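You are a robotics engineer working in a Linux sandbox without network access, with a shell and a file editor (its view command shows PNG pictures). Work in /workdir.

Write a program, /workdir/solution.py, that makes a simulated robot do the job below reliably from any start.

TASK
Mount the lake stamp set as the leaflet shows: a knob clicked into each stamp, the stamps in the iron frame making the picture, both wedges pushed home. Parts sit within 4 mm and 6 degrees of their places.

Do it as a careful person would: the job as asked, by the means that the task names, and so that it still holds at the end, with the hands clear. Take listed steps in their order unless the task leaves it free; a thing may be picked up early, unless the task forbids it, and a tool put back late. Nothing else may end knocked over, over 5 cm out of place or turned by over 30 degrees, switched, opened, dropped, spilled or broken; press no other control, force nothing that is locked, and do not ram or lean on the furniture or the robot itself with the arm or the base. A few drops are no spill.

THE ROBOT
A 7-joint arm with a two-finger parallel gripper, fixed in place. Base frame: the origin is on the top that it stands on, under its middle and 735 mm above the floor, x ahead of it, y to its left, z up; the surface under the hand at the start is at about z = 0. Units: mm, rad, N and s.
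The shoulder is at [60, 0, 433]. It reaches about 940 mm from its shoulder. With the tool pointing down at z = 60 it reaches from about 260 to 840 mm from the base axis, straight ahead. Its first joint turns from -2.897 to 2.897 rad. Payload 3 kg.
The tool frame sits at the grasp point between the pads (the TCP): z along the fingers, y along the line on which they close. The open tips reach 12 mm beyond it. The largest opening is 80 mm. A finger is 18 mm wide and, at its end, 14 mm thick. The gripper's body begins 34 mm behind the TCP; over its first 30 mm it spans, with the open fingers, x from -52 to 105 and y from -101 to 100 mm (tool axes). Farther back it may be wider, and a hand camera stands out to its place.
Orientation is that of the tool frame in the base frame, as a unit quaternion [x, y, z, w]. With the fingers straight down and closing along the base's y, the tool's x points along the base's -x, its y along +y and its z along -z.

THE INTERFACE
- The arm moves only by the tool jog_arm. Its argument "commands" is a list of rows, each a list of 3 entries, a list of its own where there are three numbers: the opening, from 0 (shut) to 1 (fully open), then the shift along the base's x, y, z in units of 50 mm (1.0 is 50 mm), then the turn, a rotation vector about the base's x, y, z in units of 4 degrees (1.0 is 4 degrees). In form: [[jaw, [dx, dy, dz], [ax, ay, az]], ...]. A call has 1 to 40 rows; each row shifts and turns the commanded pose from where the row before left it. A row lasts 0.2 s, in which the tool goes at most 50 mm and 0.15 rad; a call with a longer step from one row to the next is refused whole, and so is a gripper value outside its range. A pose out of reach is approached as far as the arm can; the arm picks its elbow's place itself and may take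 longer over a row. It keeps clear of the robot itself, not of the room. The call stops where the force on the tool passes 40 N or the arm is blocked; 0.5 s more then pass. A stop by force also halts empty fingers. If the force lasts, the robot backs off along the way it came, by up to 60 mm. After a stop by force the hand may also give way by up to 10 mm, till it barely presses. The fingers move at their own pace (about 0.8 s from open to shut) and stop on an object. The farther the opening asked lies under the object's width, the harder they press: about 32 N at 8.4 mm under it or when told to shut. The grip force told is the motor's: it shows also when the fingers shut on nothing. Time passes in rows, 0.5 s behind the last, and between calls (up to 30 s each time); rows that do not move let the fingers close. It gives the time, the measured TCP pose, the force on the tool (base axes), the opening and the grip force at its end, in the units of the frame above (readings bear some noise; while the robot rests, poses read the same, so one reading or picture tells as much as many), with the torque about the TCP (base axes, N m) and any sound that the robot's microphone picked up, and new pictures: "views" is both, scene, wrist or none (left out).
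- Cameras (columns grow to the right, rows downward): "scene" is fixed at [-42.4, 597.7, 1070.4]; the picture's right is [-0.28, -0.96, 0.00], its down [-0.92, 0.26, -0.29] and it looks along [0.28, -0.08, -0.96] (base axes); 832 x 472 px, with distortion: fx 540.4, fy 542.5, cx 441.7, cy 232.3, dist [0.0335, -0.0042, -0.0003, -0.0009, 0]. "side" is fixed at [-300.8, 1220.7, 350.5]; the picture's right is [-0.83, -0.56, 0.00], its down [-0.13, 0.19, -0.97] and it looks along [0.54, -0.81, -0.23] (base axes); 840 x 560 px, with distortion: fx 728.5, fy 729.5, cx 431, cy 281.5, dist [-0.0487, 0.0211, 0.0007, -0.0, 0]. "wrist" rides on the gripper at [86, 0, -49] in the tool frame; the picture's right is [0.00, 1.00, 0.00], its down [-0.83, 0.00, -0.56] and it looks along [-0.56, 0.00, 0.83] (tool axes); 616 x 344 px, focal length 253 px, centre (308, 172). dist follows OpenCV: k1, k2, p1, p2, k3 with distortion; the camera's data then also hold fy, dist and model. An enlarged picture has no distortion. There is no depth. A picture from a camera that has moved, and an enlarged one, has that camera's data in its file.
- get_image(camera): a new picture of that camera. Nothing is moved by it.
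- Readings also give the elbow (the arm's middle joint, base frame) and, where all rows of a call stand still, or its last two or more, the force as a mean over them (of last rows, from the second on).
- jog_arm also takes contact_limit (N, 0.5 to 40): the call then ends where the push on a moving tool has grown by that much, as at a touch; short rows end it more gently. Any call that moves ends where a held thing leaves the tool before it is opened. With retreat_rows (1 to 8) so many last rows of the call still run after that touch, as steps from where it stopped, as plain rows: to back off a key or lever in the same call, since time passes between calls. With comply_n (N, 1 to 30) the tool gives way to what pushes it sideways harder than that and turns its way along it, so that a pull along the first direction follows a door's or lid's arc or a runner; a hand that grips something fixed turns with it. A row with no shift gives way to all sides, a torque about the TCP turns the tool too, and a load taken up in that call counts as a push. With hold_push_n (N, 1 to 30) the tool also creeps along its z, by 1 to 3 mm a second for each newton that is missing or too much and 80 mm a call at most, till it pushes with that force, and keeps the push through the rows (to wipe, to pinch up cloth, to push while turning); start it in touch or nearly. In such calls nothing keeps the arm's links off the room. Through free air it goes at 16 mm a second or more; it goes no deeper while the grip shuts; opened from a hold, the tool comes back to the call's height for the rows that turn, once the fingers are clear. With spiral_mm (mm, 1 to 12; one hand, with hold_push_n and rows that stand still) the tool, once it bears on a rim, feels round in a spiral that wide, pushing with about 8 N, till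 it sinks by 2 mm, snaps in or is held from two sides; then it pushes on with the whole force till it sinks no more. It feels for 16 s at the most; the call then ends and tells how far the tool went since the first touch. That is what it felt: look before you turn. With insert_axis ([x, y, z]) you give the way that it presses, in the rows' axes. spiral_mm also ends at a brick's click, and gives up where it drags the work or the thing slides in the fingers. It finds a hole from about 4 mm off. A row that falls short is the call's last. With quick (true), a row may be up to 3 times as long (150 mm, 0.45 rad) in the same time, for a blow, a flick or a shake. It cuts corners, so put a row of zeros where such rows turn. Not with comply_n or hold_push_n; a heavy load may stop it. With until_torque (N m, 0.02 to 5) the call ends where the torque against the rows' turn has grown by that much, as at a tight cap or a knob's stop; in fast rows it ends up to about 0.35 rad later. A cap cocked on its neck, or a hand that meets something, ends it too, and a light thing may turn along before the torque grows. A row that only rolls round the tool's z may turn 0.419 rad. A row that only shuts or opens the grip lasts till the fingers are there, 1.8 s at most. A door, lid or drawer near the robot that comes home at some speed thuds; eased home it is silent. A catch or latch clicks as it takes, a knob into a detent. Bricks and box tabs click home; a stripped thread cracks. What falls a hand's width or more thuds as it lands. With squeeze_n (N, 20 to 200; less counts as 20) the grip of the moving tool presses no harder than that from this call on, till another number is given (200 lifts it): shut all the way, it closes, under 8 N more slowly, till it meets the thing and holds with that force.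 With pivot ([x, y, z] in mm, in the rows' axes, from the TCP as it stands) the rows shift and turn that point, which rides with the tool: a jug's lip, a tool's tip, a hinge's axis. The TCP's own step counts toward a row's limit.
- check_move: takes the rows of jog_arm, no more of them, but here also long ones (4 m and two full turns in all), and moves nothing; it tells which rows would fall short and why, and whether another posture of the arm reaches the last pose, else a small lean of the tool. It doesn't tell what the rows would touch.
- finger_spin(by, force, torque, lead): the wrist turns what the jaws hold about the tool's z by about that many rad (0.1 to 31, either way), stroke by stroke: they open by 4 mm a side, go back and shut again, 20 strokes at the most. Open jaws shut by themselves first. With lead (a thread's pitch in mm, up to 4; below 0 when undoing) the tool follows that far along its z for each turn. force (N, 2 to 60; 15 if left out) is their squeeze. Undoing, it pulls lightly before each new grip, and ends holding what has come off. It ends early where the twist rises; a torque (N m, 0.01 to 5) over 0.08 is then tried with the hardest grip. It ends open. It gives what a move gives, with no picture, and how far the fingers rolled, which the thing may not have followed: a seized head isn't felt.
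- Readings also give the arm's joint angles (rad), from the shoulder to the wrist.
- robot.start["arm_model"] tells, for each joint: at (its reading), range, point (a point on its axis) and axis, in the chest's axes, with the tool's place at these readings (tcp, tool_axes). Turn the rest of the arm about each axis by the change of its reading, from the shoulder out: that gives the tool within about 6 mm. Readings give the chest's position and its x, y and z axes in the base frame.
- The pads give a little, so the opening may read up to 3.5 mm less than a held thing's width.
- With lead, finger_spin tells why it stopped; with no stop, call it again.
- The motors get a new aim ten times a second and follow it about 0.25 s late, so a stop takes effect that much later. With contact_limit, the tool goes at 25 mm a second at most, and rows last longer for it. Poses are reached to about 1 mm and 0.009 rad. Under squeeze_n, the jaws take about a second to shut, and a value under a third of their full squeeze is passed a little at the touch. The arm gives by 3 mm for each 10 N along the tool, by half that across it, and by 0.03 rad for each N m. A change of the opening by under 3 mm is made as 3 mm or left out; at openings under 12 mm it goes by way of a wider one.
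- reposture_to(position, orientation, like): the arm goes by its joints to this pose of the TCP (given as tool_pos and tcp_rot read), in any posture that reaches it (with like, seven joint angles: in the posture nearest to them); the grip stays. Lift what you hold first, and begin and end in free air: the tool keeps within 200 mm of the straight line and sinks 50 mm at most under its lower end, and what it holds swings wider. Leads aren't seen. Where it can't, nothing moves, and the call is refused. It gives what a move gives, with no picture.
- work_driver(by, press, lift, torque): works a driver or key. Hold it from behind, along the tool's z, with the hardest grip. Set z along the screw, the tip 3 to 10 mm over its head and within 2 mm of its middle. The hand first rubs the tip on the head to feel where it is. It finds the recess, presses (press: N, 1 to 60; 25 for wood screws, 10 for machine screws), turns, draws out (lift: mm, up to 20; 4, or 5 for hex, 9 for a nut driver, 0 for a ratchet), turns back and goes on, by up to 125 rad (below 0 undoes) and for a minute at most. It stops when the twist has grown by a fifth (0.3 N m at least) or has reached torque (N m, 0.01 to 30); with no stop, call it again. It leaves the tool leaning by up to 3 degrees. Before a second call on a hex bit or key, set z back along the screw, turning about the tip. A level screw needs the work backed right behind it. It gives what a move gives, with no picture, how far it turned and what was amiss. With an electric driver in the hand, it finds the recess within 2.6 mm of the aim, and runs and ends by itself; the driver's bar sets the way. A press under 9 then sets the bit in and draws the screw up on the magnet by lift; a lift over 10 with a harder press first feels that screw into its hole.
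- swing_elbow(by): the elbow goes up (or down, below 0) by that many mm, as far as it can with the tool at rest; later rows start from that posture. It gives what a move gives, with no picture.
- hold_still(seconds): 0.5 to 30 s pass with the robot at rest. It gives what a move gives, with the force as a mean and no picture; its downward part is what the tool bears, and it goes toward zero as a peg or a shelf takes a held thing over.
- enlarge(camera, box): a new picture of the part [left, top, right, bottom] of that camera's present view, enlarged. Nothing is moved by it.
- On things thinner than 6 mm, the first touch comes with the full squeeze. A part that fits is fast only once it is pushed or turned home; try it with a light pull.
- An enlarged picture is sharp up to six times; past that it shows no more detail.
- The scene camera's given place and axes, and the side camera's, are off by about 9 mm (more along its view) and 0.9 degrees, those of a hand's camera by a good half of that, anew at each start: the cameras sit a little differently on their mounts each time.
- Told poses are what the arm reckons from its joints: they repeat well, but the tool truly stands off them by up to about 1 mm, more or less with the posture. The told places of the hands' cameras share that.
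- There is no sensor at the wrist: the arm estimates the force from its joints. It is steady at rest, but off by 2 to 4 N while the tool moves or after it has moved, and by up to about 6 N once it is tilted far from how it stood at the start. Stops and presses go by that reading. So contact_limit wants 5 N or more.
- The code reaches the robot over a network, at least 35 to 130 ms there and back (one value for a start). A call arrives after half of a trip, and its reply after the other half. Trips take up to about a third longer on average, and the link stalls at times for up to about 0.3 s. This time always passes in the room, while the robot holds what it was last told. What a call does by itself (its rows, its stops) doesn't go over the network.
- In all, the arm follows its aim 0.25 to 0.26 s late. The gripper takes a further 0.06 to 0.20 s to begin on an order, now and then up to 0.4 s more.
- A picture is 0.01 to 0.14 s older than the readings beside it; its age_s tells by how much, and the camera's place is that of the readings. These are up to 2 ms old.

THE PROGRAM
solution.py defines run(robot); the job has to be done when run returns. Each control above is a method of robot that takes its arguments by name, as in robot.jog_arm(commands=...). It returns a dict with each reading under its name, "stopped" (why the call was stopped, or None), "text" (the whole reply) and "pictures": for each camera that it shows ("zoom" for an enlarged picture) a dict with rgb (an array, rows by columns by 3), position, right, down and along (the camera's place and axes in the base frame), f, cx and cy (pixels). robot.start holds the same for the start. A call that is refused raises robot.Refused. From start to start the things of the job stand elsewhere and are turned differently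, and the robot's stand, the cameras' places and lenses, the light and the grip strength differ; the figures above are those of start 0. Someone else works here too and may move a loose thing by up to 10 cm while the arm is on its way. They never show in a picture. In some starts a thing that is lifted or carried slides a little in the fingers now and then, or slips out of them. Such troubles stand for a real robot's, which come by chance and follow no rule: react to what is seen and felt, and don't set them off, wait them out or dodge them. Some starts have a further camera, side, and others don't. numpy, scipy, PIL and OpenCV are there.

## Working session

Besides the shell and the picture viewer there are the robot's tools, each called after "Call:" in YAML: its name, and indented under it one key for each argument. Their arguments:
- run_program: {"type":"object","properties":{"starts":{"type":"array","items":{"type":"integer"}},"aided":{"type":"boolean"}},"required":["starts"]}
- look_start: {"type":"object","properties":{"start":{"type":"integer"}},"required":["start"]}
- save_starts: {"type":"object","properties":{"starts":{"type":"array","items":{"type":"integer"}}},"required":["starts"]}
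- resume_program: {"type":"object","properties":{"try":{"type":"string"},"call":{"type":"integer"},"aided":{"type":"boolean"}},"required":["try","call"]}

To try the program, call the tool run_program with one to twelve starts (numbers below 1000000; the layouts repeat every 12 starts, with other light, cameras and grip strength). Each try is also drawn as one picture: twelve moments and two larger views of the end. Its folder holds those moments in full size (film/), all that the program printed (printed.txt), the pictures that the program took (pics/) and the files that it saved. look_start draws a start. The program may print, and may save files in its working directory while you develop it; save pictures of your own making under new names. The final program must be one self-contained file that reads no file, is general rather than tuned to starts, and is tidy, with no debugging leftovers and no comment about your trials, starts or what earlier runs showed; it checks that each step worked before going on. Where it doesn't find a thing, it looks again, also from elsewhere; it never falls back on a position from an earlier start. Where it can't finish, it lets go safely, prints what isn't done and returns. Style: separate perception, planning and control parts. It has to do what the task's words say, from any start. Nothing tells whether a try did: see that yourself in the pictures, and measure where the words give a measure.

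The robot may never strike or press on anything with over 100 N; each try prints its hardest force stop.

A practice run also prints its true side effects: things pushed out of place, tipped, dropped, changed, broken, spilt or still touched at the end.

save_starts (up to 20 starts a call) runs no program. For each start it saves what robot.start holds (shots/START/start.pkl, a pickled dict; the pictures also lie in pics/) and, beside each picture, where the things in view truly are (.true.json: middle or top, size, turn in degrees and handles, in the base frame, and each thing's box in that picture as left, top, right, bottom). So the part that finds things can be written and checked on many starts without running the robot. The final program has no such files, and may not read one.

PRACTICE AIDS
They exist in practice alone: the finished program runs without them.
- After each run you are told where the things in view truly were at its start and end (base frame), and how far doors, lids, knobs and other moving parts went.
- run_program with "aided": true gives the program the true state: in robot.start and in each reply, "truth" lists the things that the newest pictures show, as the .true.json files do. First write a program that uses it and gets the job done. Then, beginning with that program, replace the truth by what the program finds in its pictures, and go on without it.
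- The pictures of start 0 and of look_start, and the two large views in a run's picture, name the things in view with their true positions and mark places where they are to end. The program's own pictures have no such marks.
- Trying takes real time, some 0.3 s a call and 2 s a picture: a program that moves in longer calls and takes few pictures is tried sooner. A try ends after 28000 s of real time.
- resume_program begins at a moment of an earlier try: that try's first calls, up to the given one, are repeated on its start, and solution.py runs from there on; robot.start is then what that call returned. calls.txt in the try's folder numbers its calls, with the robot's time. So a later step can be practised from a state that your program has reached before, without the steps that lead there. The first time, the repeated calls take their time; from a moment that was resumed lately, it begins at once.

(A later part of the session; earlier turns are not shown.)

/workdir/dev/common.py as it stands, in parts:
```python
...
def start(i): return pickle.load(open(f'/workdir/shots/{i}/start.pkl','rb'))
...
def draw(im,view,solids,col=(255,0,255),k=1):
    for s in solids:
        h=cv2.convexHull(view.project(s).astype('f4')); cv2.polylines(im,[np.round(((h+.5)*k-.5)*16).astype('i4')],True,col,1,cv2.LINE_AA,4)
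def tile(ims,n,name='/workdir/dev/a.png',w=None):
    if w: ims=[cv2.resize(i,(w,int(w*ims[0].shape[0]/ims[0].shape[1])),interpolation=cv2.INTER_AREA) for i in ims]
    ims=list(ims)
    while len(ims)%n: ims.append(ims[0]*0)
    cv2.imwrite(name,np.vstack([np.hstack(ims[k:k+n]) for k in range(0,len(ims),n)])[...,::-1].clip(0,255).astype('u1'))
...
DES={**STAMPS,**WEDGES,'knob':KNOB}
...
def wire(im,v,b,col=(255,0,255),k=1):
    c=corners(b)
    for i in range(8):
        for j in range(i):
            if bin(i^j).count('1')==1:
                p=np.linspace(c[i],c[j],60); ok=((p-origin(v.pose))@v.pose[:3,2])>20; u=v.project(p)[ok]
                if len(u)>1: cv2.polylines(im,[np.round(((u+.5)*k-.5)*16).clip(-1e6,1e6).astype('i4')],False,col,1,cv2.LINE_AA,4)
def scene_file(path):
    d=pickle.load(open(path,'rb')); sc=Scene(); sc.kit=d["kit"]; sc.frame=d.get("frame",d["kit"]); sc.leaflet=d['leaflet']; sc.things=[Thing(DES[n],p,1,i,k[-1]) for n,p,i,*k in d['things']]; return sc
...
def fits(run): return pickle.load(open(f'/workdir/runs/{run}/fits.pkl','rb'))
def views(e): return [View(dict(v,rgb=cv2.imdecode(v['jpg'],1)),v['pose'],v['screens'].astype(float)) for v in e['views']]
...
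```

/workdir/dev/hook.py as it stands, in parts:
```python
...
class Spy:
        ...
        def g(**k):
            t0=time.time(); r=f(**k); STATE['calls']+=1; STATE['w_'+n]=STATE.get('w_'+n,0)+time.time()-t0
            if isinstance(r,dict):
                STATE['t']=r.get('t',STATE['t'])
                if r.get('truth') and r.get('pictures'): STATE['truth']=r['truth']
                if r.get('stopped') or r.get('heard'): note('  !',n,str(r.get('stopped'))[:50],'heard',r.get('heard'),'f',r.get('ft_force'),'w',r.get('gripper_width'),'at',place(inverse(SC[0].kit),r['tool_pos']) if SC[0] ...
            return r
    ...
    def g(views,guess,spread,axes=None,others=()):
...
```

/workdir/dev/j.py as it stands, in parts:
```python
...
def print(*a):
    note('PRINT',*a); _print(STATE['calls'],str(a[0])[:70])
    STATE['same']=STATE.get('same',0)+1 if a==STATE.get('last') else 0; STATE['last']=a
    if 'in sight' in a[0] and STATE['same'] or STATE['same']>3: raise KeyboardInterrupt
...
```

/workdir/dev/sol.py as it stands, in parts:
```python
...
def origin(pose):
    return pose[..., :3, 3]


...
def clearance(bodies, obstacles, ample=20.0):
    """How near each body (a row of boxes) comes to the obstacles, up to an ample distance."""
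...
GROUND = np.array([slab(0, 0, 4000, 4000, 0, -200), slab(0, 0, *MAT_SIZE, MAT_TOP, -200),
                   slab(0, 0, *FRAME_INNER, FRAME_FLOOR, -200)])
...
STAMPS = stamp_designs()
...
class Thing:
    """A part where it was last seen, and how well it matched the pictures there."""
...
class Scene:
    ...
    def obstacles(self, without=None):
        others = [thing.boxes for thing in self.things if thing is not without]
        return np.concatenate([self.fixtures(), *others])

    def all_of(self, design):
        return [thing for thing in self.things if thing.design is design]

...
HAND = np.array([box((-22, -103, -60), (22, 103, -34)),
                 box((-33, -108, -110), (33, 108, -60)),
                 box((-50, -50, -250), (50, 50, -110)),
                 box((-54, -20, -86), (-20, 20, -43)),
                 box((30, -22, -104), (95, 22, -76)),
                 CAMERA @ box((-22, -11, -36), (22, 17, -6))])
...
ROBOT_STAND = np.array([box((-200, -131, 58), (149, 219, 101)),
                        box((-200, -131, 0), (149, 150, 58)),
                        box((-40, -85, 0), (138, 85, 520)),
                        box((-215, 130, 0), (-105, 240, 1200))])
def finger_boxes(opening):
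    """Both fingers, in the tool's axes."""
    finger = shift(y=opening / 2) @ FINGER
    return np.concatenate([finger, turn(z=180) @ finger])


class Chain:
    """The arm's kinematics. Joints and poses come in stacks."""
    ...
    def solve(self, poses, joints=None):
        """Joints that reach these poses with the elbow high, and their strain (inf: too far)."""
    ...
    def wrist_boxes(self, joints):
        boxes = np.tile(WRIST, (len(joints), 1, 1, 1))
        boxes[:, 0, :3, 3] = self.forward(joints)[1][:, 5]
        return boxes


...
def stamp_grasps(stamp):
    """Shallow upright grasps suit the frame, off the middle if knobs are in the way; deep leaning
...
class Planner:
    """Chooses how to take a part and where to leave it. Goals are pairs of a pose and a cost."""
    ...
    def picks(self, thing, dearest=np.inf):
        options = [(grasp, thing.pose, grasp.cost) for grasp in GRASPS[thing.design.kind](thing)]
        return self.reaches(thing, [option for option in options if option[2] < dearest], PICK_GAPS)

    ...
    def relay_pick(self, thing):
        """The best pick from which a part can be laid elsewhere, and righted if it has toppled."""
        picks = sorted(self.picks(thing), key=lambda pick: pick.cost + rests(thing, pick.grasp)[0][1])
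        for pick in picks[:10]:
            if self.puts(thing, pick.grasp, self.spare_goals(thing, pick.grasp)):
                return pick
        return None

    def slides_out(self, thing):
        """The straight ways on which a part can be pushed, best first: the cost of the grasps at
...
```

```bash
cd /workdir; cat src/64_* src/80_*
```

```text
class Eyes:
    """Takes the hand's camera to where it is needed, and keeps the scene up to date."""

    STATIONS = [(-320, 70), (0, 70), (320, 70), (320, -210), (0, -210), (-320, -210)]
    FURTHER = [(-160, 110), (160, 110), (-160, -90), (160, -90), (-470, 170), (470, 170), (-470, -100),
               (470, -100), (-300, -370), (0, -370), (-330, 260), (330, 260)]

    def __init__(self, arm, pilot, scene):
        self.arm, self.pilot, self.scene = arm, pilot, scene
        self.camera, self.unfound = CAMERA, []

    def picture(self, target, half):
        """The wrist picture, enlarged to reach this far round a point."""
        whole = View(self.arm.robot.start["pictures"]["wrist"], self.arm.pose @ self.camera)
        reach = whole.size * min(0.5, half * whole.scale(target) / whole.size[1])
        middle = np.clip(whole.project(target), reach, whole.size - reach)
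        return self.arm.picture(box=[int(edge) for edge in (*(middle - reach), *(middle + reach))])

    def screened(self, picture):
        """A picture just taken, with the fingers and the fixtures that hide a part of it."""
        screens = [self.arm.pose @ finger_boxes(self.arm.width), self.scene.fixtures()]
        return View(picture, self.arm.pose @ self.camera, np.concatenate(screens))

    def view(self, thing):
        """What the hand's camera shows round a part."""
        return self.screened(self.picture(thing.middle, max(40, 0.55 * thing.design.size[0] + 12)))

    def aim(self, points, distance, obstacles, earlier=(), sides=()):
        """Brings the camera to where it sees these points: from another place than earlier views,
        and from one of these sides, of which the first is best."""
        target, kit_yaw = np.mean(points, axis=0), heading(self.scene.kit[:3, 0])
        stances = list(itertools.product((0, 80), range(0, 360, 30), (-25, -10, 5, 20, 35, 50)))
        poses = np.array([looking_at(target, distance + more, kit_yaw + yaw, pitch)
                          for more, yaw, pitch in stances])
        cameras = poses @ CAMERA
        costs = np.array([more / 60 + abs(pitch - 15) / 40 for more, _, pitch in stances])
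        costs += [4 * hidden(origin(camera), points, obstacles).mean() for camera in cameras]
        for view in earlier:
            costs += 6 * ramp(length(cameras[:, :3, 2] - view.pose[:3, 2]), 0.65, 0.2)
        if len(sides):
            costs += np.min([rank + 12 * ramp(-cameras[:, :3, 2] @ side, 0.7, 0.2)
                             for rank, side in enumerate(sides)], axis=0)
        self.pilot.take_viewpoint(poses, costs)

    def overview(self, spot, earlier=()):
        """A wide view round a point of the kit's plan."""
        area = [(spot[0] + x, spot[1] + y, 25) for x in (-60, 0, 60) for y in (-60, 0, 60)]
        self.arm.set_fingers(FULL_OPENING)
        self.aim(place(self.scene.kit, area), 340, self.scene.fixtures(), earlier)
        return self.screened(self.arm.picture())

    def spot_kit(self):
        """The kit's rough pose from above; if need be, the hand goes aside and looks as well."""
        for bearing in (None, 0, -60, 80):
            if bearing is not None:
                self.pilot.travel(turn(z=bearing) @ shift(400, 0, 400) @ DOWN)
            for camera in ("scene", "wrist"):
                kit, score = spot_kit(View(self.arm.picture(camera)))
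                if score > 0.45:
                    return kit
        raise Setback("the iron frame is not in sight")

    def find_kit(self):
        """Spots the kit, then measures it and the hand camera's mount from close by."""
        kit = self.spot_kit()
        self.scene.kit = self.scene.frame = kit
        top, shots, wholes = place(kit, (0, 0, FRAME_TOP)), [], []
        self.arm.set_fingers(FULL_OPENING)
        for yaw, pitch, distance in ((90, 34, 260), (90, 0, 200), (180, 5, 230), (270, 0, 200),
                                     (0, 5, 230), (90, 30, 170)):
            yaws = heading(kit[:3, 0]) + yaw + np.array([0, -20, 20])
            self.pilot.take_viewpoint([looking_at(top, distance, yaw, pitch) for yaw in yaws], [0, 0.5, 0.5])
            shots.append((self.picture(top, 115), self.arm.pose))
            wholes.append(self.arm.picture())
        steady = dict(wholes[0], rgb=np.median([picture["rgb"] for picture in wholes], axis=0))
        fits = [fit_frame(shots, steady, kit, depth) for depth in (-16, -8, 0, 8, 16)]
        kit, camera, share = max(fits, key=lambda fit: fit[2])
        if share < 0.72:
            raise Setback("the iron frame's edges are not clear")
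        self.scene.kit, self.scene.frame, self.camera = kit, kit, camera
        self.scene.leaflet = fit_leaflet([self.overview((x, 130)) for x in (-230, 0, 230)], kit)
        self.scene.things = [Thing(WEDGES[name], kit @ rest) for name, rest in WEDGE_RESTS.items()]

    def review_frame(self):
        """Measures the frame anew, since it can slide, and the parts in it."""
        scene, top, views = self.scene, place(self.scene.frame, (0, 0, FRAME_TOP)), []
        rim = place(scene.frame, rim_points(*FRAME_OUTER, spacing=60)[0]) + (0, 0, 1)
        self.arm.set_fingers(FULL_OPENING)
        for _ in range(2):
            self.aim(rim, 220, scene.obstacles(), views)
            views.append(self.screened(self.picture(top, 115)))
        frame = follow_frame(views, scene.frame)
        if frame is not None and separation(frame, scene.frame) > 1.2:
            scene.follow(frame)
        for thing in filter(scene.is_mounted, scene.things):
            found = fit_part(views, thing, LEVEL, shift(*thing.middle), scene.neighbours(thing))
            thing.inspected = found.match > GOOD_MATCH[thing.design.kind] and separation(found.pose, thing.pose) < 2.5
        self.inspect_new()

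    def update(self):
        """Inspects what is in doubt, and searches if more is missing than was left unfound."""
        self.inspect_new()
        if self.scene.missing() != self.unfound:
            self.search()

    def search(self):
        """Looks for the missing parts, first round the hand, and inspects what it finds."""
        scene, earlier, self.scene.mirages = self.scene, {}, []
        here = tuple(place(inverse(scene.kit), origin(self.arm.pose))[:2])
        stations = sorted(self.STATIONS, key=lambda spot: length(np.subtract(spot, here)))
        for spot in [here] * (3 if len(scene.missing()) < 3 else 0) + stations + self.FURTHER + stations:
            if not scene.missing():
                break
            try:
                view = self.overview(spot, earlier.setdefault(spot, []))
            except Setback:
                continue
            earlier[spot].append(view)
            middle = place(scene.kit, (*spot, MAT_TOP))
            scene.note_parts(view, middle, 240)
            if spot == here or len(earlier) >= len(stations) or not scene.missing():
                self.inspect_new()
                for design in scene.missing():
                    scene.note_toppled(view, middle, 200, design)
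                self.inspect_new()
        self.unfound = scene.missing()

    def inspect_new(self):
        """Inspects the parts that were only sighted or have been touched, the nearest first."""
        while new := [thing for thing in self.scene.things if not thing.inspected]:
            self.inspect(min(new, key=lambda thing: length(thing.middle - origin(self.arm.pose))))

    def close_views(self, thing):
        """Views of a part from two places, as far as they can be reached; of a stamp, of one side."""
        views, points = [], corners(thing.pose @ thing.design.boxes).reshape(-1, 3)
        points = thing.middle + 0.6 * (points - thing.middle) + (0, 0, 4)
        sides = [thing.pose[:3, 2], -thing.pose[:3, 2]] if thing.design.kind == "stamp" else []
        for _ in range(2):
            try:
                self.aim(points, max(170, 1.3 * thing.design.size[0]), self.scene.obstacles(thing), views, sides)
            except Setback:
                break
            views.append(self.view(thing))
            sides = [side for side in sides if side @ views[0].pose[:3, 2] < 0]
        return views

    def inspect(self, thing):
        """Measures a part from close by; it is forgotten if it isn't there."""
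        scene, views = self.scene, self.close_views(thing)
        others, found = scene.neighbours(thing), replace(thing, match=0.0)
        if views:
            found = fit_part(views, thing, (6, 6, 4, 12, 12, 12), shift(*thing.middle), others)
            if scene.credit(found) < SURE_MATCH:
                found = max([found, *self.other_fits(views, thing, others)], key=scene.credit)
            found = settled(views, found, scene.kit, others)
        self.accept(thing, found)

    def other_fits(self, views, thing, others):
        """What else the views may show: the part in another attitude, or for red a missing part."""
        if thing.knobbed:
            guesses = guess_stamps(views[0], origin(thing.pose) + 3 * plan_grid(5), [thing.design], LEANS[:1])
        elif thing.design.kind == "stamp" and views[0].facing(thing.pose) > 0:
            guesses = find_stamps(views[0], origin(thing.pose), 45, [thing.design], toppled=True)
        else:
            colour = COLOURS[thing.design.kind]
            designs = {thing.design, *[design for design in self.scene.missing() if COLOURS[design.kind] is colour]}
            return [fit_patch(views, design, thing.middle, others) for design in designs]
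        return [fit_stamp(views, replace(thing, pose=guess.pose), (6, 6, 6, 12, 12, 12), None, others)
                for guess in guesses[:1]]

    def accept(self, thing, found):
        """Takes over what a close look has found of a part, and tells whether that was good."""
        good = self.scene.credit(found) > GOOD_MATCH[found.design.kind]
        thing.inspected = True
        if good:
            thing.design, thing.pose = found.design, found.pose
        elif not thing.knobbed:
            self.scene.forget(thing)
            self.scene.mirages.append(thing)
        return good

    def check(self, thing, held=None):
        """Measures a part once more, at the height and tilt known, if the hand's camera sees it.
        Of a knob or a wedge that stands up, one view from above tells only large moves."""
        view, others = self.view(thing), self.scene.neighbours(thing) + [held] * (held is not None)
        points = thing.middle + 0.6 * (np.concatenate(thing.hulls) - thing.middle) + (0, 0, 3)
        edge_on = thing.design.kind == "stamp" and abs(view.facing(thing.pose)) < 0.4
        if edge_on or held is None and view.sees(points, self.scene.obstacles(thing)).mean() < 0.6:
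            return
        found = fit_part([view], thing, (3, 3, 0.1, 0.15, 0.15, 4), shift(*thing.middle), others)
        if self.scene.credit(found) < GOOD_MATCH[thing.design.kind] - 0.1:
            thing.inspected = False
            raise Setback(f"the {thing.design.title} is not where it was")
        doubt = {"stamp": 0, "knob": 3.5, "wedge": 6}[thing.design.kind] * (tilt_of(thing.pose) < 20)
        if length(found.middle - thing.middle) > doubt:
            thing.pose = found.pose

    def check_held(self, stamp):
        """Sees whether a stamp has slid down or swung between the fingers; small changes are left
        to touch."""
        axes = shift(*origin(self.arm.pose)) @ turn(z=heading(self.arm.pose[:3, 1]))
        wedges = [other for other in self.scene.neighbours(stamp) if other.design.kind == "wedge"]
        found = fit_part([self.view(stamp)], stamp, (0.3, 0.12, 4, 8, 0.6, 0.6), axes, wedges)
        if found.match > 0.65 and separation(found.pose, stamp.pose) > 6:
            stamp.pose = found.pose


# ======================================================================================
# The job
# ======================================================================================

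class Job:
    """Works on the first step of the leaflet that is not done, until none is left."""

    PATIENCE = 20  # actions in a row that may pass without a further step being done

    def __init__(self, robot):
        chain, self.scene, self.arm = Chain(robot.start), Scene(), Arm(robot)
        self.pilot, self.planner = Pilot(self.arm, chain, self.scene), Planner(chain, self.scene)
        self.eyes = Eyes(self.arm, self.pilot, self.scene)
        self.hand = Hand(self.arm, self.pilot, self.eyes, self.planner)
        self.refusals = collections.Counter()  # how often the hand could not get at each part
        self.nudges = collections.Counter()  # how often each stamp has been pushed in the frame
        self.reviewed_for = self.set_stamp  # the action before which the frame was last found in order

    def open_steps(self):
        """The steps that are not done, in order: a name, the action and the design that it is for."""
        mounted = [thing.design for thing in self.scene.things if self.scene.is_mounted(thing)]
        knobbed = [thing.design for thing in self.scene.things if thing.knobbed]
        steps = []
        for _, row in STAMP_ROWS:
            stamps = [STAMPS[name] for name in row]
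            steps += [(stamp.title, self.set_stamp, stamp) for stamp in stamps if stamp not in mounted]
            steps += [(f"{stamp.name} knob", self.fit_knob, stamp) for stamp in stamps if stamp not in knobbed]
        return steps + [(wedge.title, self.set_wedge, wedge) for wedge in WEDGES.values() if wedge not in mounted]

    def run(self):
        fewest, idle = np.inf, 0
        while (self.open_steps() or self.reviewed_for != self.withdraw) and idle < self.PATIENCE:
            steps = self.open_steps()
            fewest, idle = (len(steps), 0) if len(steps) < fewest else (fewest, idle + 1)
            self.attempt(steps[0][0] if steps else "last look", self.advance)
        self.attempt("clearing the hand", self.withdraw)
        left = ", ".join(name for name, _, _ in self.open_steps())
        print(f"Not done: {left}." if left else "The stamp set is mounted.")

    def attempt(self, name, action):
        """Runs an action. A refused call or a failed fit is a setback too: it is told, and the job goes on."""
        try:
            action()
        except Exception as setback:
            print(f"{name}: {setback}")
            self.reviewed_for = None

    def advance(self):
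        """Brings the scene up to date, does one action, and looks at what has come of it."""
        if self.scene.leaflet is None:
            self.eyes.find_kit()
        self.free_hand()
        self.eyes.update()
        upcoming = [action for _, action, _ in self.open_steps()] + [self.withdraw]
        if self.reviewed_for != upcoming[0]:
            self.eyes.review_frame()
            self.eyes.update()
            self.reviewed_for = upcoming[0]
        for _, action, design in self.open_steps()[:1]:
            if not any(self.nudge(thing) for thing in self.scene.strays()):
                strays = [thing for thing in self.scene.strays() if thing.design is not design]
                self.relay(self.easiest(strays)) if strays else action(design)
        self.eyes.inspect_new()

    def free_hand(self):
        """Puts down what the hand still holds; an upright wedge goes back into its stand."""
        hand = self.hand
        if hand.is_holding() and hand.held.design.kind == "wedge" and tilt_of(hand.held_pose) < 20:
            self.attempt("putting back", hand.stand)
        for action in (hand.lay_down, hand.lay_down, hand.let_go):
            if hand.is_holding():
                self.attempt("putting down", action)

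    def withdraw(self):
        self.free_hand()
        self.arm.move(at_least(self.arm.pose, 200))

    def part(self, design):
        """The part of a design that is easiest to get at."""
        if not self.scene.all_of(design):
            self.eyes.search()
        if not self.scene.all_of(design):
            raise Setback(f"no {design.title} is in sight")
        return self.easiest(self.scene.all_of(design))

    def easiest(self, things):
        return min(things, key=lambda thing: (self.refusals[thing], self.planner.effort(thing)))

    def relay(self, thing):
        """Lays a part where it has room all round; with no fair grasp, pushes it out of its corner."""
        pick = self.planner.relay_pick(thing)
        poor = pick is None or thing.design is KNOB and pick.cost > POOR_GRASP
        if poor and (stroke := self.planner.stroke(thing, self.planner.slides_out(thing))):
            return self.hand.shove(thing, *stroke)
        if pick is None:
            thing.inspected = False
            self.refusals[thing] += 1
            raise Setback(f"the hand cannot get at the {thing.design.title}")
        self.hand.take(thing, pick)
        self.hand.lay_down()

    def nudge(self, thing):
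        """Pushes a stamp that lies near its place towards it; tells whether there was a way to."""
        stroke = self.nudges[thing] < 3 and self.planner.stroke(thing, self.planner.slides_home(thing))
        if stroke:
            self.nudges[thing] += 1
            self.reviewed_for = None
            self.hand.shove(thing, *stroke)
        return bool(stroke)

    def fetch(self, thing, goals):
        """Takes a part if it can go straight to one of the goals; else moves it, and tells so."""
        pick = self.planner.direct_pick(thing, goals)
        self.hand.take(thing, pick) if pick else self.relay(thing)
        return pick is not None

    def set_stamp(self, design):
        stamp, goals = self.part(design), self.planner.stamp_goals(design)
        if self.fetch(stamp, goals):
            self.hand.set_stamp(goals)

    def upright(self, design):
        """A knob or a wedge that stands so that it can be taken from above, if that is reached."""
        thing = self.part(design)
        if tilt_of(thing.pose) > 20:
            if not self.fetch(thing, self.planner.rack_goals(thing)):
                return None
            self.hand.stand()
        return thing

    def fit_knob(self, design):
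        stamp, knob = self.part(design), self.upright(KNOB)
        if knob and self.fetch(knob, self.planner.knob_goals(stamp)):
            self.hand.click_knob(stamp)

    def set_wedge(self, design):
        wedge, goals = self.part(design), self.planner.wedge_goals(design)
        if not self.planner.direct_pick(wedge, goals):
            wedge = self.upright(design)
        if wedge and self.fetch(wedge, goals):
            self.hand.set_wedge(goals)


def run(robot):
    Job(robot).run()
```

```bash
cd /workdir; ls runs/033_start62 runs/033_start62/film; grep -n -v "   fit " runs/033_start62/notes.txt | sed -n 1,140p | cut -c1-200
```

```text
runs/033_start62:
calls.txt
end.pkl
film
film.png
fits.pkl
notes.txt
pics
printed.txt
scene1.pkl
scene10.pkl
scene11.pkl
scene12.pkl
scene13.pkl
scene2.pkl
scene3.pkl
scene4.pkl
scene5.pkl
scene6.pkl
scene7.pkl
scene8.pkl
scene9.pkl
solution.py

runs/033_start62/film:
00_0s.png
01_21s.png
02_49s.png
03_74s.png
04_104s.png
05_141s.png
06_169s.png
07_219s.png
08_291s.png
09_367s.png
10_459s.png
11_550s.png
1:   0    0.0 ===== treetop stamp
2:  27   33.3 overview 
3:  31   39.1 overview 
4:  35   42.7 overview 
7:  45   55.4   accept True short m0.84 at [214.5 128.   39. ] tilt 0 err [-0.8 -0.6 -0.2] tt 0
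10:  51   67.2   accept True long m0.84 at [   0.  -121.6   39. ] tilt 0 err [-0.2 -0.7 -0.2] tt 0
11:  51   67.2 search
12:  51   67.2 overview  
13:  55   72.1 overview  
14:  59   78.4 overview  
15:  63   86.3 overview  
16:  67   92.2 overview  
17:  72  106.0 overview  
21:  82  120.9   accept True knob m0.84 at [324.5 135.1  13.4] tilt 81
25:  88  133.2   accept True knob m0.80 at [246.9 180.5   7.4] tilt 81
29:  94  148.5   accept True knob m0.79 at [117.9 162.6  16.4] tilt 130
33: 100  163.7   accept True knob m0.87 at [ 28.3 129.3  13.4] tilt 81 err [-0.2 -1.3  0.2] tt 81
37: 106  175.5   accept True knob m0.88 at [210.4  32.   13.4] tilt 81
40: 112  188.5   accept True trunk m0.96 at [184.6 -37.   16. ] tilt 0 err [-0.7 -0.4 -0.2] tt 0
43: 120  210.2   accept True ripple m0.91 at [269.4 -35.2  16. ] tilt 0 err [-1.1 -0.2 -0.2] tt 0
46: 127  229.1   accept True bird m0.93 at [ 279.5 -120.    16. ] tilt 0 err [-0.9 -0.2 -0.1] tt 0
49: 133  243.0   accept True shore m0.92 at [ 130.2 -118.9   16. ] tilt 0 err [-0.6 -0.8 -0.2] tt 0
52: 139  253.7   accept True hillside m0.96 at [-153.8 -185.2   13.8] tilt 6 err [ 0.4 -0.8 -0.4] tt 6
55: 145  261.3   accept True bay m0.93 at [-199.1  -43.5   16. ] tilt 0 err [ 0.3 -0.7 -0.1] tt 0
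58: 151  272.4   accept True cloud m0.96 at [-269.8  -60.7   16. ] tilt 0 err [ 0.1 -1.  -0.1] tt 0
62: 157  282.3   accept True knob m0.88 at [-281.4    7.7   13.4] tilt 81 err [ 0.6 -1.5  0.2] tt 81
66: 163  291.2   accept True knob m0.90 at [-273.4   60.5   11.9] tilt 81 err [ 0.4 -0.5 -1.2] tt 81
69: 169  301.4   accept True peak m0.95 at [-207.1   34.2   16. ] tilt 0 err [-0.  -0.8 -0.1] tt 0
73: 175  309.7   accept True knob m0.86 at [-191.1  150.9   13.4] tilt 81 err [ 0.7 -0.9  0.2] tt 81
77: 181  318.8   accept True knob m0.82 at [-300.6  151.9   13.4] tilt 81 err [ 0.8 -0.5  0.2] tt 81
80: 187  328.8   accept True treetop m0.95 at [-351.1   28.2   14. ] tilt 8 err [ 0.1 -0.8 -1.2] tt 8
81: 187  328.8 scene 1
82: 187  328.8 grip treetop cost 0.8 open 77.0 tilt 8
84: 191  334.0 feel  
85: 193  339.0    feel -> 1.1 f [0.5 0.3 1.2] w 77.0
86: 194  340.7   hold w 62.6 of 63.0
87: 195  342.2 set_stamp 
89: 198  347.9 feel  
90: 200  353.1    feel -> 0.6 f [0.2 1.2 1. ] w 62.6
93: 209  365.0   accept True treetop m0.95 at [-52.   43.2  21. ] tilt 0 err [-0.3 -0.9 -0.1] tt 0
94: 209  365.0 ===== cloud stamp
95: 209  365.0 scene 2
96: 209  365.0 grip cloud cost 0.8 open 49.0 tilt 0
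98: 213  374.1 feel  
99: 215  379.1    feel -> 0.9 f [ 0.4 -0.4  2.3] w 48.6
100: 216  380.4   hold w 34.3 of 35.0
101: 217  382.0 set_stamp 
103: 220  386.8 feel  
104: 222  392.0    feel -> 0.6 f [-0.3  0.2  0.5] w 34.3
107: 231  403.1   accept True cloud m0.96 at [-0.2 43.1 21. ] tilt 0 err [-0.4 -0.7 -0.1] tt 0
108: 231  403.1 ===== bird stamp
109: 231  403.1 scene 3
110: 231  403.1 relay bird
111: 231  403.1 grip bird cost 8.4 open 49.0 tilt 36
112: 235  409.0 feel  
113: 237  413.2   ! jog_arm stopped in row 7: the force on the tool changed by heard None f [0.7, 0.4, 2.4] w 49.1 at [ 280.  -105.6   41.1]
114: 237  413.2    feel -> 14.2 f [0.7 0.4 2.4] w 49.1
115: 238  414.6   SETBACK in grip the fingers have met something at the bird stamp
116: 238  414.6   SETBACK in relay the fingers have met something at the bird stamp
117: 238  414.6 PRINT bird stamp: the fingers have met something at the bird stamp
118: 238  414.6 ===== bird stamp
119: 243  423.6 draw_out
122: 248  436.1   accept True bird m0.75 at [ 308.8 -130.1   16. ] tilt 0 err [-1.  -0.5 -0.1] tt 0
123: 248  436.1 scene 4
124: 248  436.1 review_frame
125: 255  452.2   follow (array([-0.2, -0.1,  0. ]), np.float64(0.05))
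128: 255  452.2 scene 5
129: 255  452.2 relay bird
130: 255  452.2   SETBACK in relay the hand cannot get at the bird stamp
131: 255  452.2 PRINT bird stamp: the hand cannot get at the bird stamp
132: 255  452.2 ===== bird stamp
135: 261  463.6   accept True bird m0.94 at [ 307.9 -129.2   16.4] tilt 6 err [-0.1  0.5  0.3] tt 0
136: 261  463.6 scene 6
137: 261  463.6 review_frame
138: 268  474.9   follow (array([ 0.1, -0.1,  0. ]), np.float64(0.02))
141: 268  474.9 scene 7
142: 268  474.9 relay bird
143: 268  474.9   SETBACK in relay the hand cannot get at the bird stamp
144: 268  474.9 PRINT bird stamp: the hand cannot get at the bird stamp
145: 268  474.9 ===== bird stamp
148: 274  488.3   accept True bird m0.94 at [ 307.6 -128.4   17. ] tilt 8 err [0.7 0.7 0.9] tt 0
149: 274  488.3 scene 8
150: 274  488.3 review_frame
151: 281  499.7   follow (array([-0.1, -0.2,  0. ]), np.float64(-0.02))
154: 281  499.7 scene 9
155: 281  499.7 relay bird
156: 281  499.7   SETBACK in relay the hand cannot get at the bird stamp
157: 281  499.7 PRINT bird stamp: the hand cannot get at the bird stamp
158: 281  499.7 ===== bird stamp
161: 287  513.3   accept True bird m0.93 at [ 307.5 -128.3   17.7] tilt 10 err [0.8 0.9 1.5] tt 0
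162: 287  513.3 scene 10
163: 287  513.3 review_frame
164: 294  524.6   follow (array([0.2, 0.1, 0. ]), np.float64(0.01))
167: 294  524.6 scene 11
168: 294  524.6 relay bird
169: 294  524.6   SETBACK in relay the hand cannot get at the bird stamp
170: 294  524.6 PRINT bird stamp: the hand cannot get at the bird stamp
171: 294  524.6 ===== bird stamp
174: 300  538.2   accept True bird m0.93 at [ 307.2 -128.    18.3] tilt 10 err [1.1 1.1 2.2] tt 0
175: 300  538.2 scene 12
176: 300  538.2 review_frame
177: 307  549.6   follow (array([ 0. , -0.2,  0. ]), np.float64(-0.11))
180: 307  549.6 scene 13
181: 307  549.6 relay bird
182: 307  549.6   SETBACK in relay the hand cannot get at the bird stamp
183: 307  549.6 PRINT bird stamp: the hand cannot get at the bird stamp
184: 307  549.6 final treetop [ 0.3 -0.  -0. ] [0.  0.  0.2]
185: 307  549.6 final cloud [-0.9 -0.2 -0. ] [ 0.   0.  -0.3]
186: 307  549.6 wall 617 cpu 79 {'w_get_image': 16, 'w_jog_arm': 337, 'w_check_move': 50, 'w_enlarge': 80}
```

View /workdir/runs/033_start62/film.png

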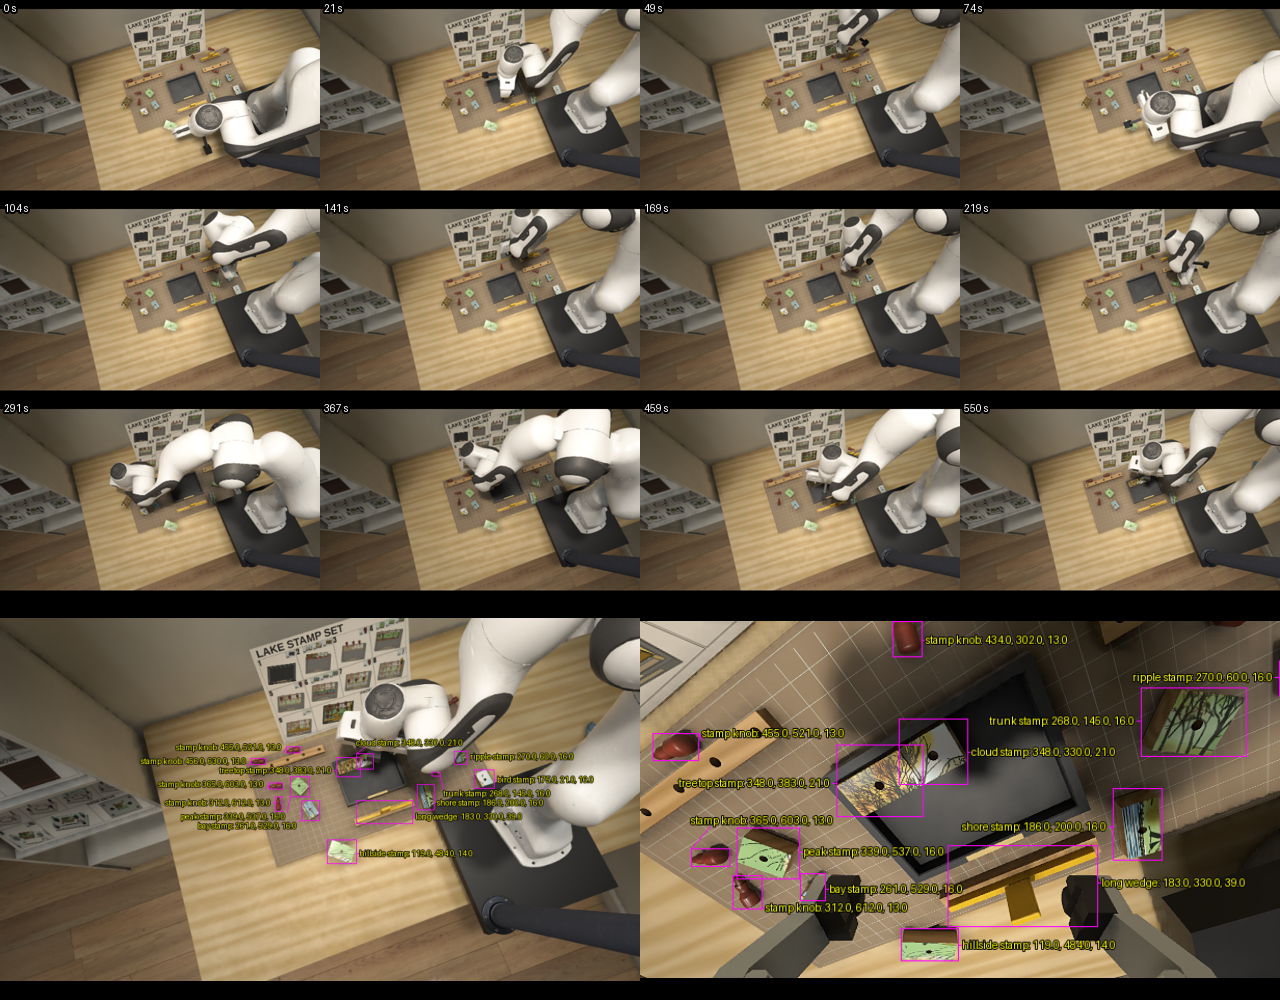

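```bash
cd /workdir; cat dev/common.py | head -80; ls runs/033_start62/pics | tail -30; sed -n 228,245p runs/033_start62/calls.txt | cut -c1-220
```

```text
import sys,pickle,glob,json,time
from sol import *
np.set_printoptions(precision=2,suppress=True,linewidth=170)
def start(i): return pickle.load(open(f'/workdir/shots/{i}/start.pkl','rb'))
def truth(i):
    seen={}
    for f in glob.glob(f'/workdir/shots/{i}/pics/*.true.json'):
        for t in json.load(open(f))['things']: seen[(t['name'],tuple(t['centre']))]=t
    return list(seen.values())
def true_kit(i):
    w=[t for t in truth(i%12) if t['name']=='long wedge'][0]
    return shift(*w['centre'][:2])@turn(z=w['yaw'])@shift(0,122)
def draw(im,view,solids,col=(255,0,255),k=1):
    for s in solids:
        h=cv2.convexHull(view.project(s).astype('f4')); cv2.polylines(im,[np.round(((h+.5)*k-.5)*16).astype('i4')],True,col,1,cv2.LINE_AA,4)
def tile(ims,n,name='/workdir/dev/a.png',w=None):
    if w: ims=[cv2.resize(i,(w,int(w*ims[0].shape[0]/ims[0].shape[1])),interpolation=cv2.INTER_AREA) for i in ims]
    ims=list(ims)
    while len(ims)%n: ims.append(ims[0]*0)
    cv2.imwrite(name,np.vstack([np.hstack(ims[k:k+n]) for k in range(0,len(ims),n)])[...,::-1].clip(0,255).astype('u1'))
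RUNS={0:'010_start0',6:'010_start6',**{i:f'011_start{i}' for i in (13,14,15,16,17,19,20,21,22,23)}}
def log(i): return pickle.load(open(f'/workdir/runs/{RUNS[i]}/log.pkl','rb'))
DES={**STAMPS,**WEDGES,'knob':KNOB}
def scene_of(i):
    kit,th=pickle.load(open('/workdir/dev/scenes.pkl','rb'))[i]; sc=Scene(); sc.kit=kit; sc.things=[Thing(DES[n],p,m) for n,p,m in th]; return sc
def wire(im,v,b,col=(255,0,255),k=1):
    c=corners(b)
    for i in range(8):
        for j in range(i):
            if bin(i^j).count('1')==1:
                p=np.linspace(c[i],c[j],60); ok=((p-origin(v.pose))@v.pose[:3,2])>20; u=v.project(p)[ok]
                if len(u)>1: cv2.polylines(im,[np.round(((u+.5)*k-.5)*16).clip(-1e6,1e6).astype('i4')],False,col,1,cv2.LINE_AA,4)
def scene_file(path):
    d=pickle.load(open(path,'rb')); sc=Scene(); sc.kit=d["kit"]; sc.frame=d.get("frame",d["kit"]); sc.leaflet=d['leaflet']; sc.things=[Thing(DES[n],p,1,i,k[-1]) for n,p,i,*k in d['things']]; return sc
def scene_of(i): return scene_file(f'/workdir/runs/012_start{i}/scene.pkl')
def fits(run): return pickle.load(open(f'/workdir/runs/{run}/fits.pkl','rb'))
def views(e): return [View(dict(v,rgb=cv2.imdecode(v['jpg'],1)),v['pose'],v['screens'].astype(float)) for v in e['views']]
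def others(e): return [Thing(DES[n],p) for n,p in e['others']]
def overlay(e,pose=None,guess=False):
    out=[]
    for v in views(e):
        im=v.rgb.astype('u1').copy()
        if guess: draw(im,v,Thing(DES[e['name']],e['guess']).hulls,(255,255,255))
        draw(im,v,Thing(DES[e['name']],e['pose'] if pose is None else pose).hulls,(0,255,255)); cv2.putText(im,'%s %s %.2f'%(e['who'],e['name'],e['match']),(5,22),0,.8,(255,255,0),2); out.append(im)
    return out
299_zoom.json
299_zoom.png
303_zoom.json
303_zoom.png
306_zoom.json
306_zoom.png
310_zoom.json
310_zoom.png
313_zoom.json
313_zoom.png
317_zoom.json
317_zoom.png
320_zoom.json
320_zoom.png
323_zoom.json
323_zoom.png
327_zoom.json
327_zoom.png
331_zoom.json
331_zoom.png
334_zoom.json
334_zoom.png
337_zoom.json
337_zoom.png
340_zoom.json
340_zoom.png
345_zoom.json
345_zoom.png
348_zoom.json
348_zoom.png
228 398.5 s enlarge
229 398.7 s check_move
230 403.1 s jog_arm
231 403.1 s enlarge
232 405.4 s jog_arm
233 405.5 s check_move
234 409.0 s jog_arm
235 409.1 s enlarge
236 411.2 s jog_arm
237 413.2 s jog_arm
238 414.6 s jog_arm
239 414.9 s check_move
240 423.6 s jog_arm
241 423.6 s enlarge
242 423.9 s check_move
243 423.9 s check_move
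244 424.0 s check_move
245 425.7 s jog_arm
```

```bash
cd /workdir/dev; cat why.py; echo ------; cat > w62.py <<'E'
from common import *
sc=scene_file('/workdir/runs/033_start62/scene13.pkl'); ch=Chain(start(2)); pl=Planner(ch,sc)
th=sc.all_of(STAMPS['bird'])[0]
print(th.pose, ch.low, ch.high)
gs=stamp_grasps(th); tools=np.array([th.pose@g.hold for g in gs])
j,strain=ch.solve(tools)
solids=np.concatenate([sc.obstacles(th),sc.kit@GROUND])
fing=np.array([finger_boxes(g.width+3.5) for g in gs])
cf=clearance(tools[:,None]@fing,solids); chand=clearance(tools[:,None]@HAND,solids)
print(len(gs),'reach',np.isfinite(strain).sum(),'fing',(cf>1).sum(),'hand',(chand>1).sum(),'all',(np.isfinite(strain)&(cf>1)&(chand>1)).sum())
for i in np.flatnonzero((cf>1)&(chand>1))[::12]:
    print(np.round(origin(tools[i])),tools[i][:3,2],tools[i][:3,0],j[i],strain[i],round(chand[i],1))
E
python3 w62.py | cut -c1-200 | head -80
```

```text
from common import *
def why(i,name,xy=None,sc=None):
    sc=sc or scene_of(i); pl=Planner(Chain(start(i%32)),sc); ik=inverse(sc.kit)
    t=min(sc.all_of(DES[name]),key=lambda k:length(place(ik,k.middle)[:2]-(xy or (0,0))))
    sc.things=[t]+[o for o in sc.things if o is not t and (name!='knob' or o.design.kind=='wedge')]
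    G=GRASPS[t.design.kind](t); tools=np.array([t.pose@g.hold for g in G]); ob=sc.obstacles(t)
    F=tools[:,None]@np.array([finger_boxes(g.width+3.5) for g in G]); H=tools[:,None]@HAND
    f=clearance(F,ob,1)>.7; h=clearance(H,ob,1)>.7; g=(clearance(F,sc.kit@GROUND,1)>.3)&(clearance(H,sc.kit@GROUND,1)>.3); q,s=pl.chain.solve(tools); r=np.isfinite(s)
    w=clearance(pl.chain.wrist_boxes(q),ob)>5
    print(i,name,'base',t.middle.round(),'kit',place(ik,t.middle).round(1),'tilt',tilt_of(t.pose).round(),len(G),'f',f.sum(),'h',h.sum(),'g',g.sum(),'ik',r.sum(),'w',w.sum(),'fg',(f&g).sum(),'fgh',(f&g&h).sum(),'+ik',(f&g&h&r).sum(),'+w',(f&g&h&r&w).sum(),len(pl.picks(t)))
    return t
if __name__=='__main__':
  for a in ((19,'bay'),(20,'ripple'),(22,'peak'),(20,'knob',(-250,216)),(14,'knob',(244,182)),(14,'knob',(118,163)),(21,'knob',(-358,62)),(16,'knob',(-272,91)),(22,'knob',(238,159))): why(*a)
------
[[ -0.99   0.08  -0.13 174.87]
 [ -0.06  -0.99  -0.13  20.82]
 [ -0.13  -0.12   0.98  28.02]
 [  0.     0.     0.     1.  ]] [-2.78 -1.65 -2.78  0.6  -2.78 -0.5  -3.57] [2.78 1.65 2.78 2.96 2.78 3.04 2.  ]
1096 reach 498 fing 302 hand 47 all 23
[198.  23.  29.] [-0.59  0.05 -0.8 ] [ 0.8   0.13 -0.58] [-0.04  0.65  0.09  2.87  0.1   0.25 -3.31] 0.6624336315494425 1.7
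[191.  22.  29.] [-0.59  0.05 -0.8 ] [ 0.8   0.13 -0.58] [-0.04  0.66  0.09  2.89  0.1   0.23 -3.31] 0.7357871376913963 1.0
[198.  23.  29.] [-0.59  0.05 -0.8 ] [-0.8  -0.13  0.58] [-0.04  0.65  0.09  2.87  0.1   0.25 -0.17] 0.5910803849315551 7.6
[176.  20.  39.] [-0.75  0.02 -0.66] [-0.66 -0.14  0.74] [ 0.01  0.66  0.05  2.81  0.07  0.51 -0.14] 0.34364524678862013 6.0
```

```bash
cd /workdir/dev; cat > w62.py <<'E'
from common import *
for n in (3,5,13):
    sc=scene_file(f'/workdir/runs/033_start62/scene{n}.pkl'); ch=Chain(start(2)); pl=Planner(ch,sc)
    th=sc.all_of(STAMPS['bird'])[0]
    print(n,th.pose[:3])
    gs=stamp_grasps(th); tools=np.array([th.pose@g.hold for g in gs])
    j,strain=ch.solve(tools)
    solids=np.concatenate([sc.obstacles(th),sc.kit@GROUND])
    fing=np.array([finger_boxes(g.width+3.5) for g in gs])
    cf=clearance(tools[:,None]@fing,solids); chand=clearance(tools[:,None]@HAND,solids)
    print(len(gs),'reach',np.isfinite(strain).sum(),'fing',(cf>1).sum(),'hand',(chand>1).sum(),'all',(np.isfinite(strain)&(cf>1)&(chand>1)).sum())
    ps=pl.picks(th); print('picks',len(ps))
    for p in ps[:5]: print(np.round(origin(p.tool)),p.tool[:3,2],p.tool[:3,0],p.back,p.cost)
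    print(pl.relay_pick(th) is not None)
    sl=pl.slides_out(th); print([(round(c,1),round(w),len(p)) for c,w,p in sl][:10])
    for i in np.flatnonzero((cf>1)&(chand>1)&np.isfinite(strain))[::4]:
        print('  ',np.round(origin(tools[i])),tools[i][:3,2],tools[i][:3,0],j[i],round(strain[i],2),round(chand[i],1),'wrist',clearance(ch.wrist_boxes(j[i:i+1]),sc.obstacles(th)))
E
python3 w62.py | cut -c1-200 | head -80; sed -n 1,60p /workdir/src/24_outlines.py | head -5; grep -n "def settled" -A32 /workdir/src/*.py | cut -d- -f3- | cut -c1-130
```

```text
3 [[ -1.    -0.    -0.   184.09]
 [  0.    -1.    -0.    49.82]
 [ -0.    -0.     1.    25.85]]
1096 reach 588 fing 515 hand 64 all 47
picks 24
[198.  50.  27.] [-0.59  0.   -0.81] [ 0.81 -0.   -0.59] [-0. -0.  1.] 8.42007277552236
[206.  50.  27.] [-0.59  0.   -0.81] [ 0.81 -0.   -0.59] [-0. -0.  1.] 8.87970381737636
[198.  50.  27.] [-0.59  0.   -0.81] [-0.81  0.    0.59] [-0. -0.  1.] 9.14187709184399
[198.  50.  31.] [-0.59  0.   -0.81] [-0.81  0.    0.59] [-0. -0.  1.] 9.427490607362403
[198.  50.  31.] [-0.59  0.   -0.81] [ 0.81 -0.   -0.59] [-0. -0.  1.] 9.489684877308282
True
[(12.1, -90, 17), (12.1, -75, 17), (12.1, -60, 17), (12.1, -45, 17), (12.1, -30, 17), (12.1, 75, 17), (12.1, 90, 17), (12.9, -90, 10), (12.9, -75, 10), (12.9, -60, 10)]
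   [206.  50.  22.] [-0.41  0.   -0.91] [ 0.91 -0.   -0.41] [ 0.07  0.7   0.13  2.95  0.08 -0.09 -3.03] 0.96 18.7 wrist [11.81]
   [206.  50.  30.] [-0.41  0.   -0.91] [ 0.91 -0.   -0.41] [ 0.06  0.66  0.2   2.96  0.32 -0.06 -3.21] 1.07 20.0 wrist [11.58]
   [206.  50.  36.] [-0.41  0.   -0.91] [ 0.91 -0.   -0.41] [ 0.08  0.64  0.24  2.96  0.51 -0.04 -3.34] 1.26 20.0 wrist [13.06]
   [198.  50.  31.] [-0.59  0.   -0.81] [ 0.81 -0.   -0.59] [ 0.06  0.64  0.13  2.87  0.15  0.25 -3.1 ] 0.59 5.8 wrist [20.]
   [198.  50.  37.] [-0.59  0.   -0.81] [ 0.81 -0.   -0.59] [ 0.06  0.62  0.13  2.88  0.16  0.27 -3.11] 0.64 11.8 wrist [20.]
   [191.  50.  26.] [-0.41  0.   -0.91] [ 0.91 -0.   -0.41] [ 0.04  0.71  0.28  2.96  0.54 -0.12 -3.37] 1.35 10.3 wrist [0.]
   [191.  50.  34.] [-0.41  0.   -0.91] [ 0.91 -0.   -0.41] [ 0.05  0.68  0.32  2.96  0.71 -0.09 -3.49] 1.88 10.3 wrist [2.18]
   [184.  50.  26.] [-0.41  0.   -0.91] [ 0.91 -0.   -0.41] [ 0.02  0.74  0.32  2.96  0.65 -0.15 -3.46] 1.7 3.2 wrist [0.]
   [206.  50.  31.] [-0.59  0.   -0.81] [-0.81  0.    0.59] [0.06 0.64 0.12 2.85 0.14 0.27 0.05] 0.52 8.0 wrist [20.]
   [198.  50.  31.] [-0.59  0.   -0.81] [-0.81  0.    0.59] [0.06 0.64 0.13 2.87 0.15 0.25 0.04] 0.59 8.0 wrist [20.]
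   [191.  50.  31.] [-0.59  0.   -0.81] [-0.81  0.    0.59] [0.06 0.65 0.14 2.89 0.15 0.23 0.04] 0.66 1.6 wrist [20.]
   [170.  50.  31.] [-0.74  0.   -0.67] [-0.67  0.    0.74] [0.06 0.7  0.12 2.8  0.14 0.47 0.03] 0.33 1.3 wrist [20.]
5 [[ -1.     0.07  -0.   173.97]
 [ -0.07  -1.    -0.    20.52]
 [ -0.    -0.     1.    25.85]]
1096 reach 528 fing 358 hand 27 all 14
picks 0
False
[(np.float64(8.4), -15, 17), (12.1, -90, 17), (12.1, -75, 17), (12.1, -60, 17), (12.1, -45, 17), (12.1, -30, 17), (12.1, 0, 17), (12.1, 60, 17), (12.1, 75, 17), (12.1, 90, 17)]
   [195.  22.  22.] [-0.41 -0.03 -0.91] [ 0.91  0.07 -0.41] [ 0.06  0.72  0.16  2.96  0.44 -0.12 -3.43] 1.44 10.7 wrist [2.62]
   [195.  22.  30.] [-0.41 -0.03 -0.91] [ 0.91  0.07 -0.41] [ 0.07  0.69  0.21  2.96  0.63 -0.09 -3.57] 2.16 13.2 wrist [5.94]
   [195.  22.  27.] [-0.59 -0.04 -0.81] [-0.81 -0.06  0.59] [0.09 0.66 0.03 2.88 0.03 0.23 0.01] 0.6 4.0 wrist [20.]
   [174.  21.  35.] [-0.74 -0.05 -0.67] [-0.67 -0.05  0.74] [0.09 0.68 0.03 2.81 0.04 0.49 0.01] 0.34 2.7 wrist [20.]
13 [[ -0.99   0.08  -0.13 174.87]
 [ -0.06  -0.99  -0.13  20.82]
 [ -0.13  -0.12   0.98  28.02]]
1096 reach 498 fing 302 hand 47 all 23
picks 0
False
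[(np.float64(7.5), -15, 17), (np.float64(7.6), -30, 17), (12.1, -90, 17), (12.1, -75, 17), (12.1, -60, 17), (12.1, -45, 17), (12.1, 0, 17), (12.1, 60, 17), (12.1, 75, 17), (12.1, 90, 17)]
   [198.  23.  29.] [-0.59  0.05 -0.8 ] [ 0.8   0.13 -0.58] [-0.04  0.65  0.09  2.87  0.1   0.25 -3.31] 0.66 1.7 wrist [20.]
   [191.  22.  29.] [-0.59  0.05 -0.8 ] [ 0.8   0.13 -0.58] [-0.04  0.66  0.09  2.89  0.1   0.23 -3.31] 0.74 1.0 wrist [20.]
   [198.  23.  29.] [-0.59  0.05 -0.8 ] [-0.8  -0.13  0.58] [-0.04  0.65  0.09  2.87  0.1   0.25 -0.17] 0.59 7.6 wrist [20.]
   [198.  21.  39.] [-0.59  0.05 -0.8 ] [-0.8  -0.13  0.58] [-0.04  0.61  0.09  2.89  0.1   0.28 -0.18] 0.69 7.7 wrist [20.]
   [184.  20.  37.] [-0.75  0.02 -0.66] [-0.66 -0.14  0.74] [ 0.    0.67  0.05  2.79  0.06  0.53 -0.13] 0.28 1.7 wrist [20.]
   [176.  20.  39.] [-0.75  0.02 -0.66] [-0.66 -0.14  0.74] [ 0.01  0.66  0.05  2.81  0.07  0.51 -0.14] 0.34 6.0 wrist [20.]


# ======================================================================================
# Perception: knobs, wedges and the rubber of stamps, by the outline of their colour
# ======================================================================================
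/workdir/src/24_outlines.py:212:def settled(views, thing, kit, others):
    """The part as it would rest, if that fits the views about as well. A wedge's outline tells
    its height only to a few mm."""
    rests = [fit_part(views, replace(thing, pose=pose), LEVEL, shift(*thing.middle), others)
             for pose in resting_poses(thing, kit)]
    rest = max(rests, key=lambda rest: rest.match)
    alike = thing.design.kind == "wedge" and abs(rest.middle[2] - thing.middle[2]) < 4 and tilt_of(thing.pose) < 6
    return rest if alike or rest.match > thing.match - 0.05 else thing
```

```bash
cd /workdir; cat dev/plan.py | head -60; ls runs/033_start62/pics | sed -n '/^2[3-6]/p' | tr '\n' ' '
```

```text
from common import *
for i in [int(a) for a in sys.argv[1:]] or (0,13,14,15,16,17,6,19,20,21,22,23):
    sc=scene_of(i); pl=Planner(Chain(start(i)),sc); out=[]; t0=time.time()
    for k in sc.all_of(KNOB):
        if abs(tilt_of(k.pose)-82)<6: k.pose=lying_knob(*k.middle[:2],ground_height(sc.kit,k.middle),heading(k.pose[:3,2]))
    for _,row in STAMP_ROWS:
        for n in row:
            t=sc.all_of(STAMPS[n])[0]; g=pl.stamp_goals(t.design); d=pl.direct_pick(t,g); p=d or pl.relay_pick(t)
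            out.append('' if d else n[:4]+('%.0f'%p.cost if p else 'NONE'))
            t.pose=sc.kit@t.design.home
        for n in row:
            if not sc.all_of(KNOB): continue
            k=min(sc.all_of(KNOB),key=pl.effort); d=pl.direct_pick(k,pl.rack_goals(k)); p=d or pl.relay_pick(k)
            ask=lambda p:np.degrees(np.arcsin(abs(p.tool[:3,1]@k.pose[:3,2])))
            out.append('D' if d else ('r%.0f/%.0f/%.0f'%(p.cost,ask(p),p.grasp.width) if p else 'NONE'+str(place(inverse(sc.kit),k.middle)[:2].round()))); sc.forget(k); sc.all_of(STAMPS[n])[0].knobbed=True
    print(i,' '.join(o for o in out if o),[len(pl.picks(sc.all_of(w)[0],2)) for w in WEDGES.values()],round(time.time()-t0),flush=True)
231_zoom.json 231_zoom.png 239_zoom.json 239_zoom.png 242_zoom.json 242_zoom.png 247_zoom.json 247_zoom.png 255_zoom.json 255_zoom.png 263_zoom.json 263_zoom.png 266_zoom.json 266_zoom.png 
```

```bash
cd /workdir/dev; cat > w62b.py <<'E'
from common import *
F=fits('033_start62')
es=[e for e in F if e['name']=='bird' and e['who'] in('inspect','check')]
ims=[]
for e in es[:4]:
    for v in views(e):
        im=v.rgb.astype('u1').copy()
        for b in ROBOT_STAND[:3]: wire(im,v,b)
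        draw(im,v,Thing(DES['bird'],e['pose']).hulls,(0,255,255))
        cv2.putText(im,'%s %.2f'%(e['who'],e['match']),(5,22),0,.8,(255,255,0),2); ims.append(im)
print(len(ims)); tile(ims,3,w=520)
E
python3 w62b.py
```

```text
8
```

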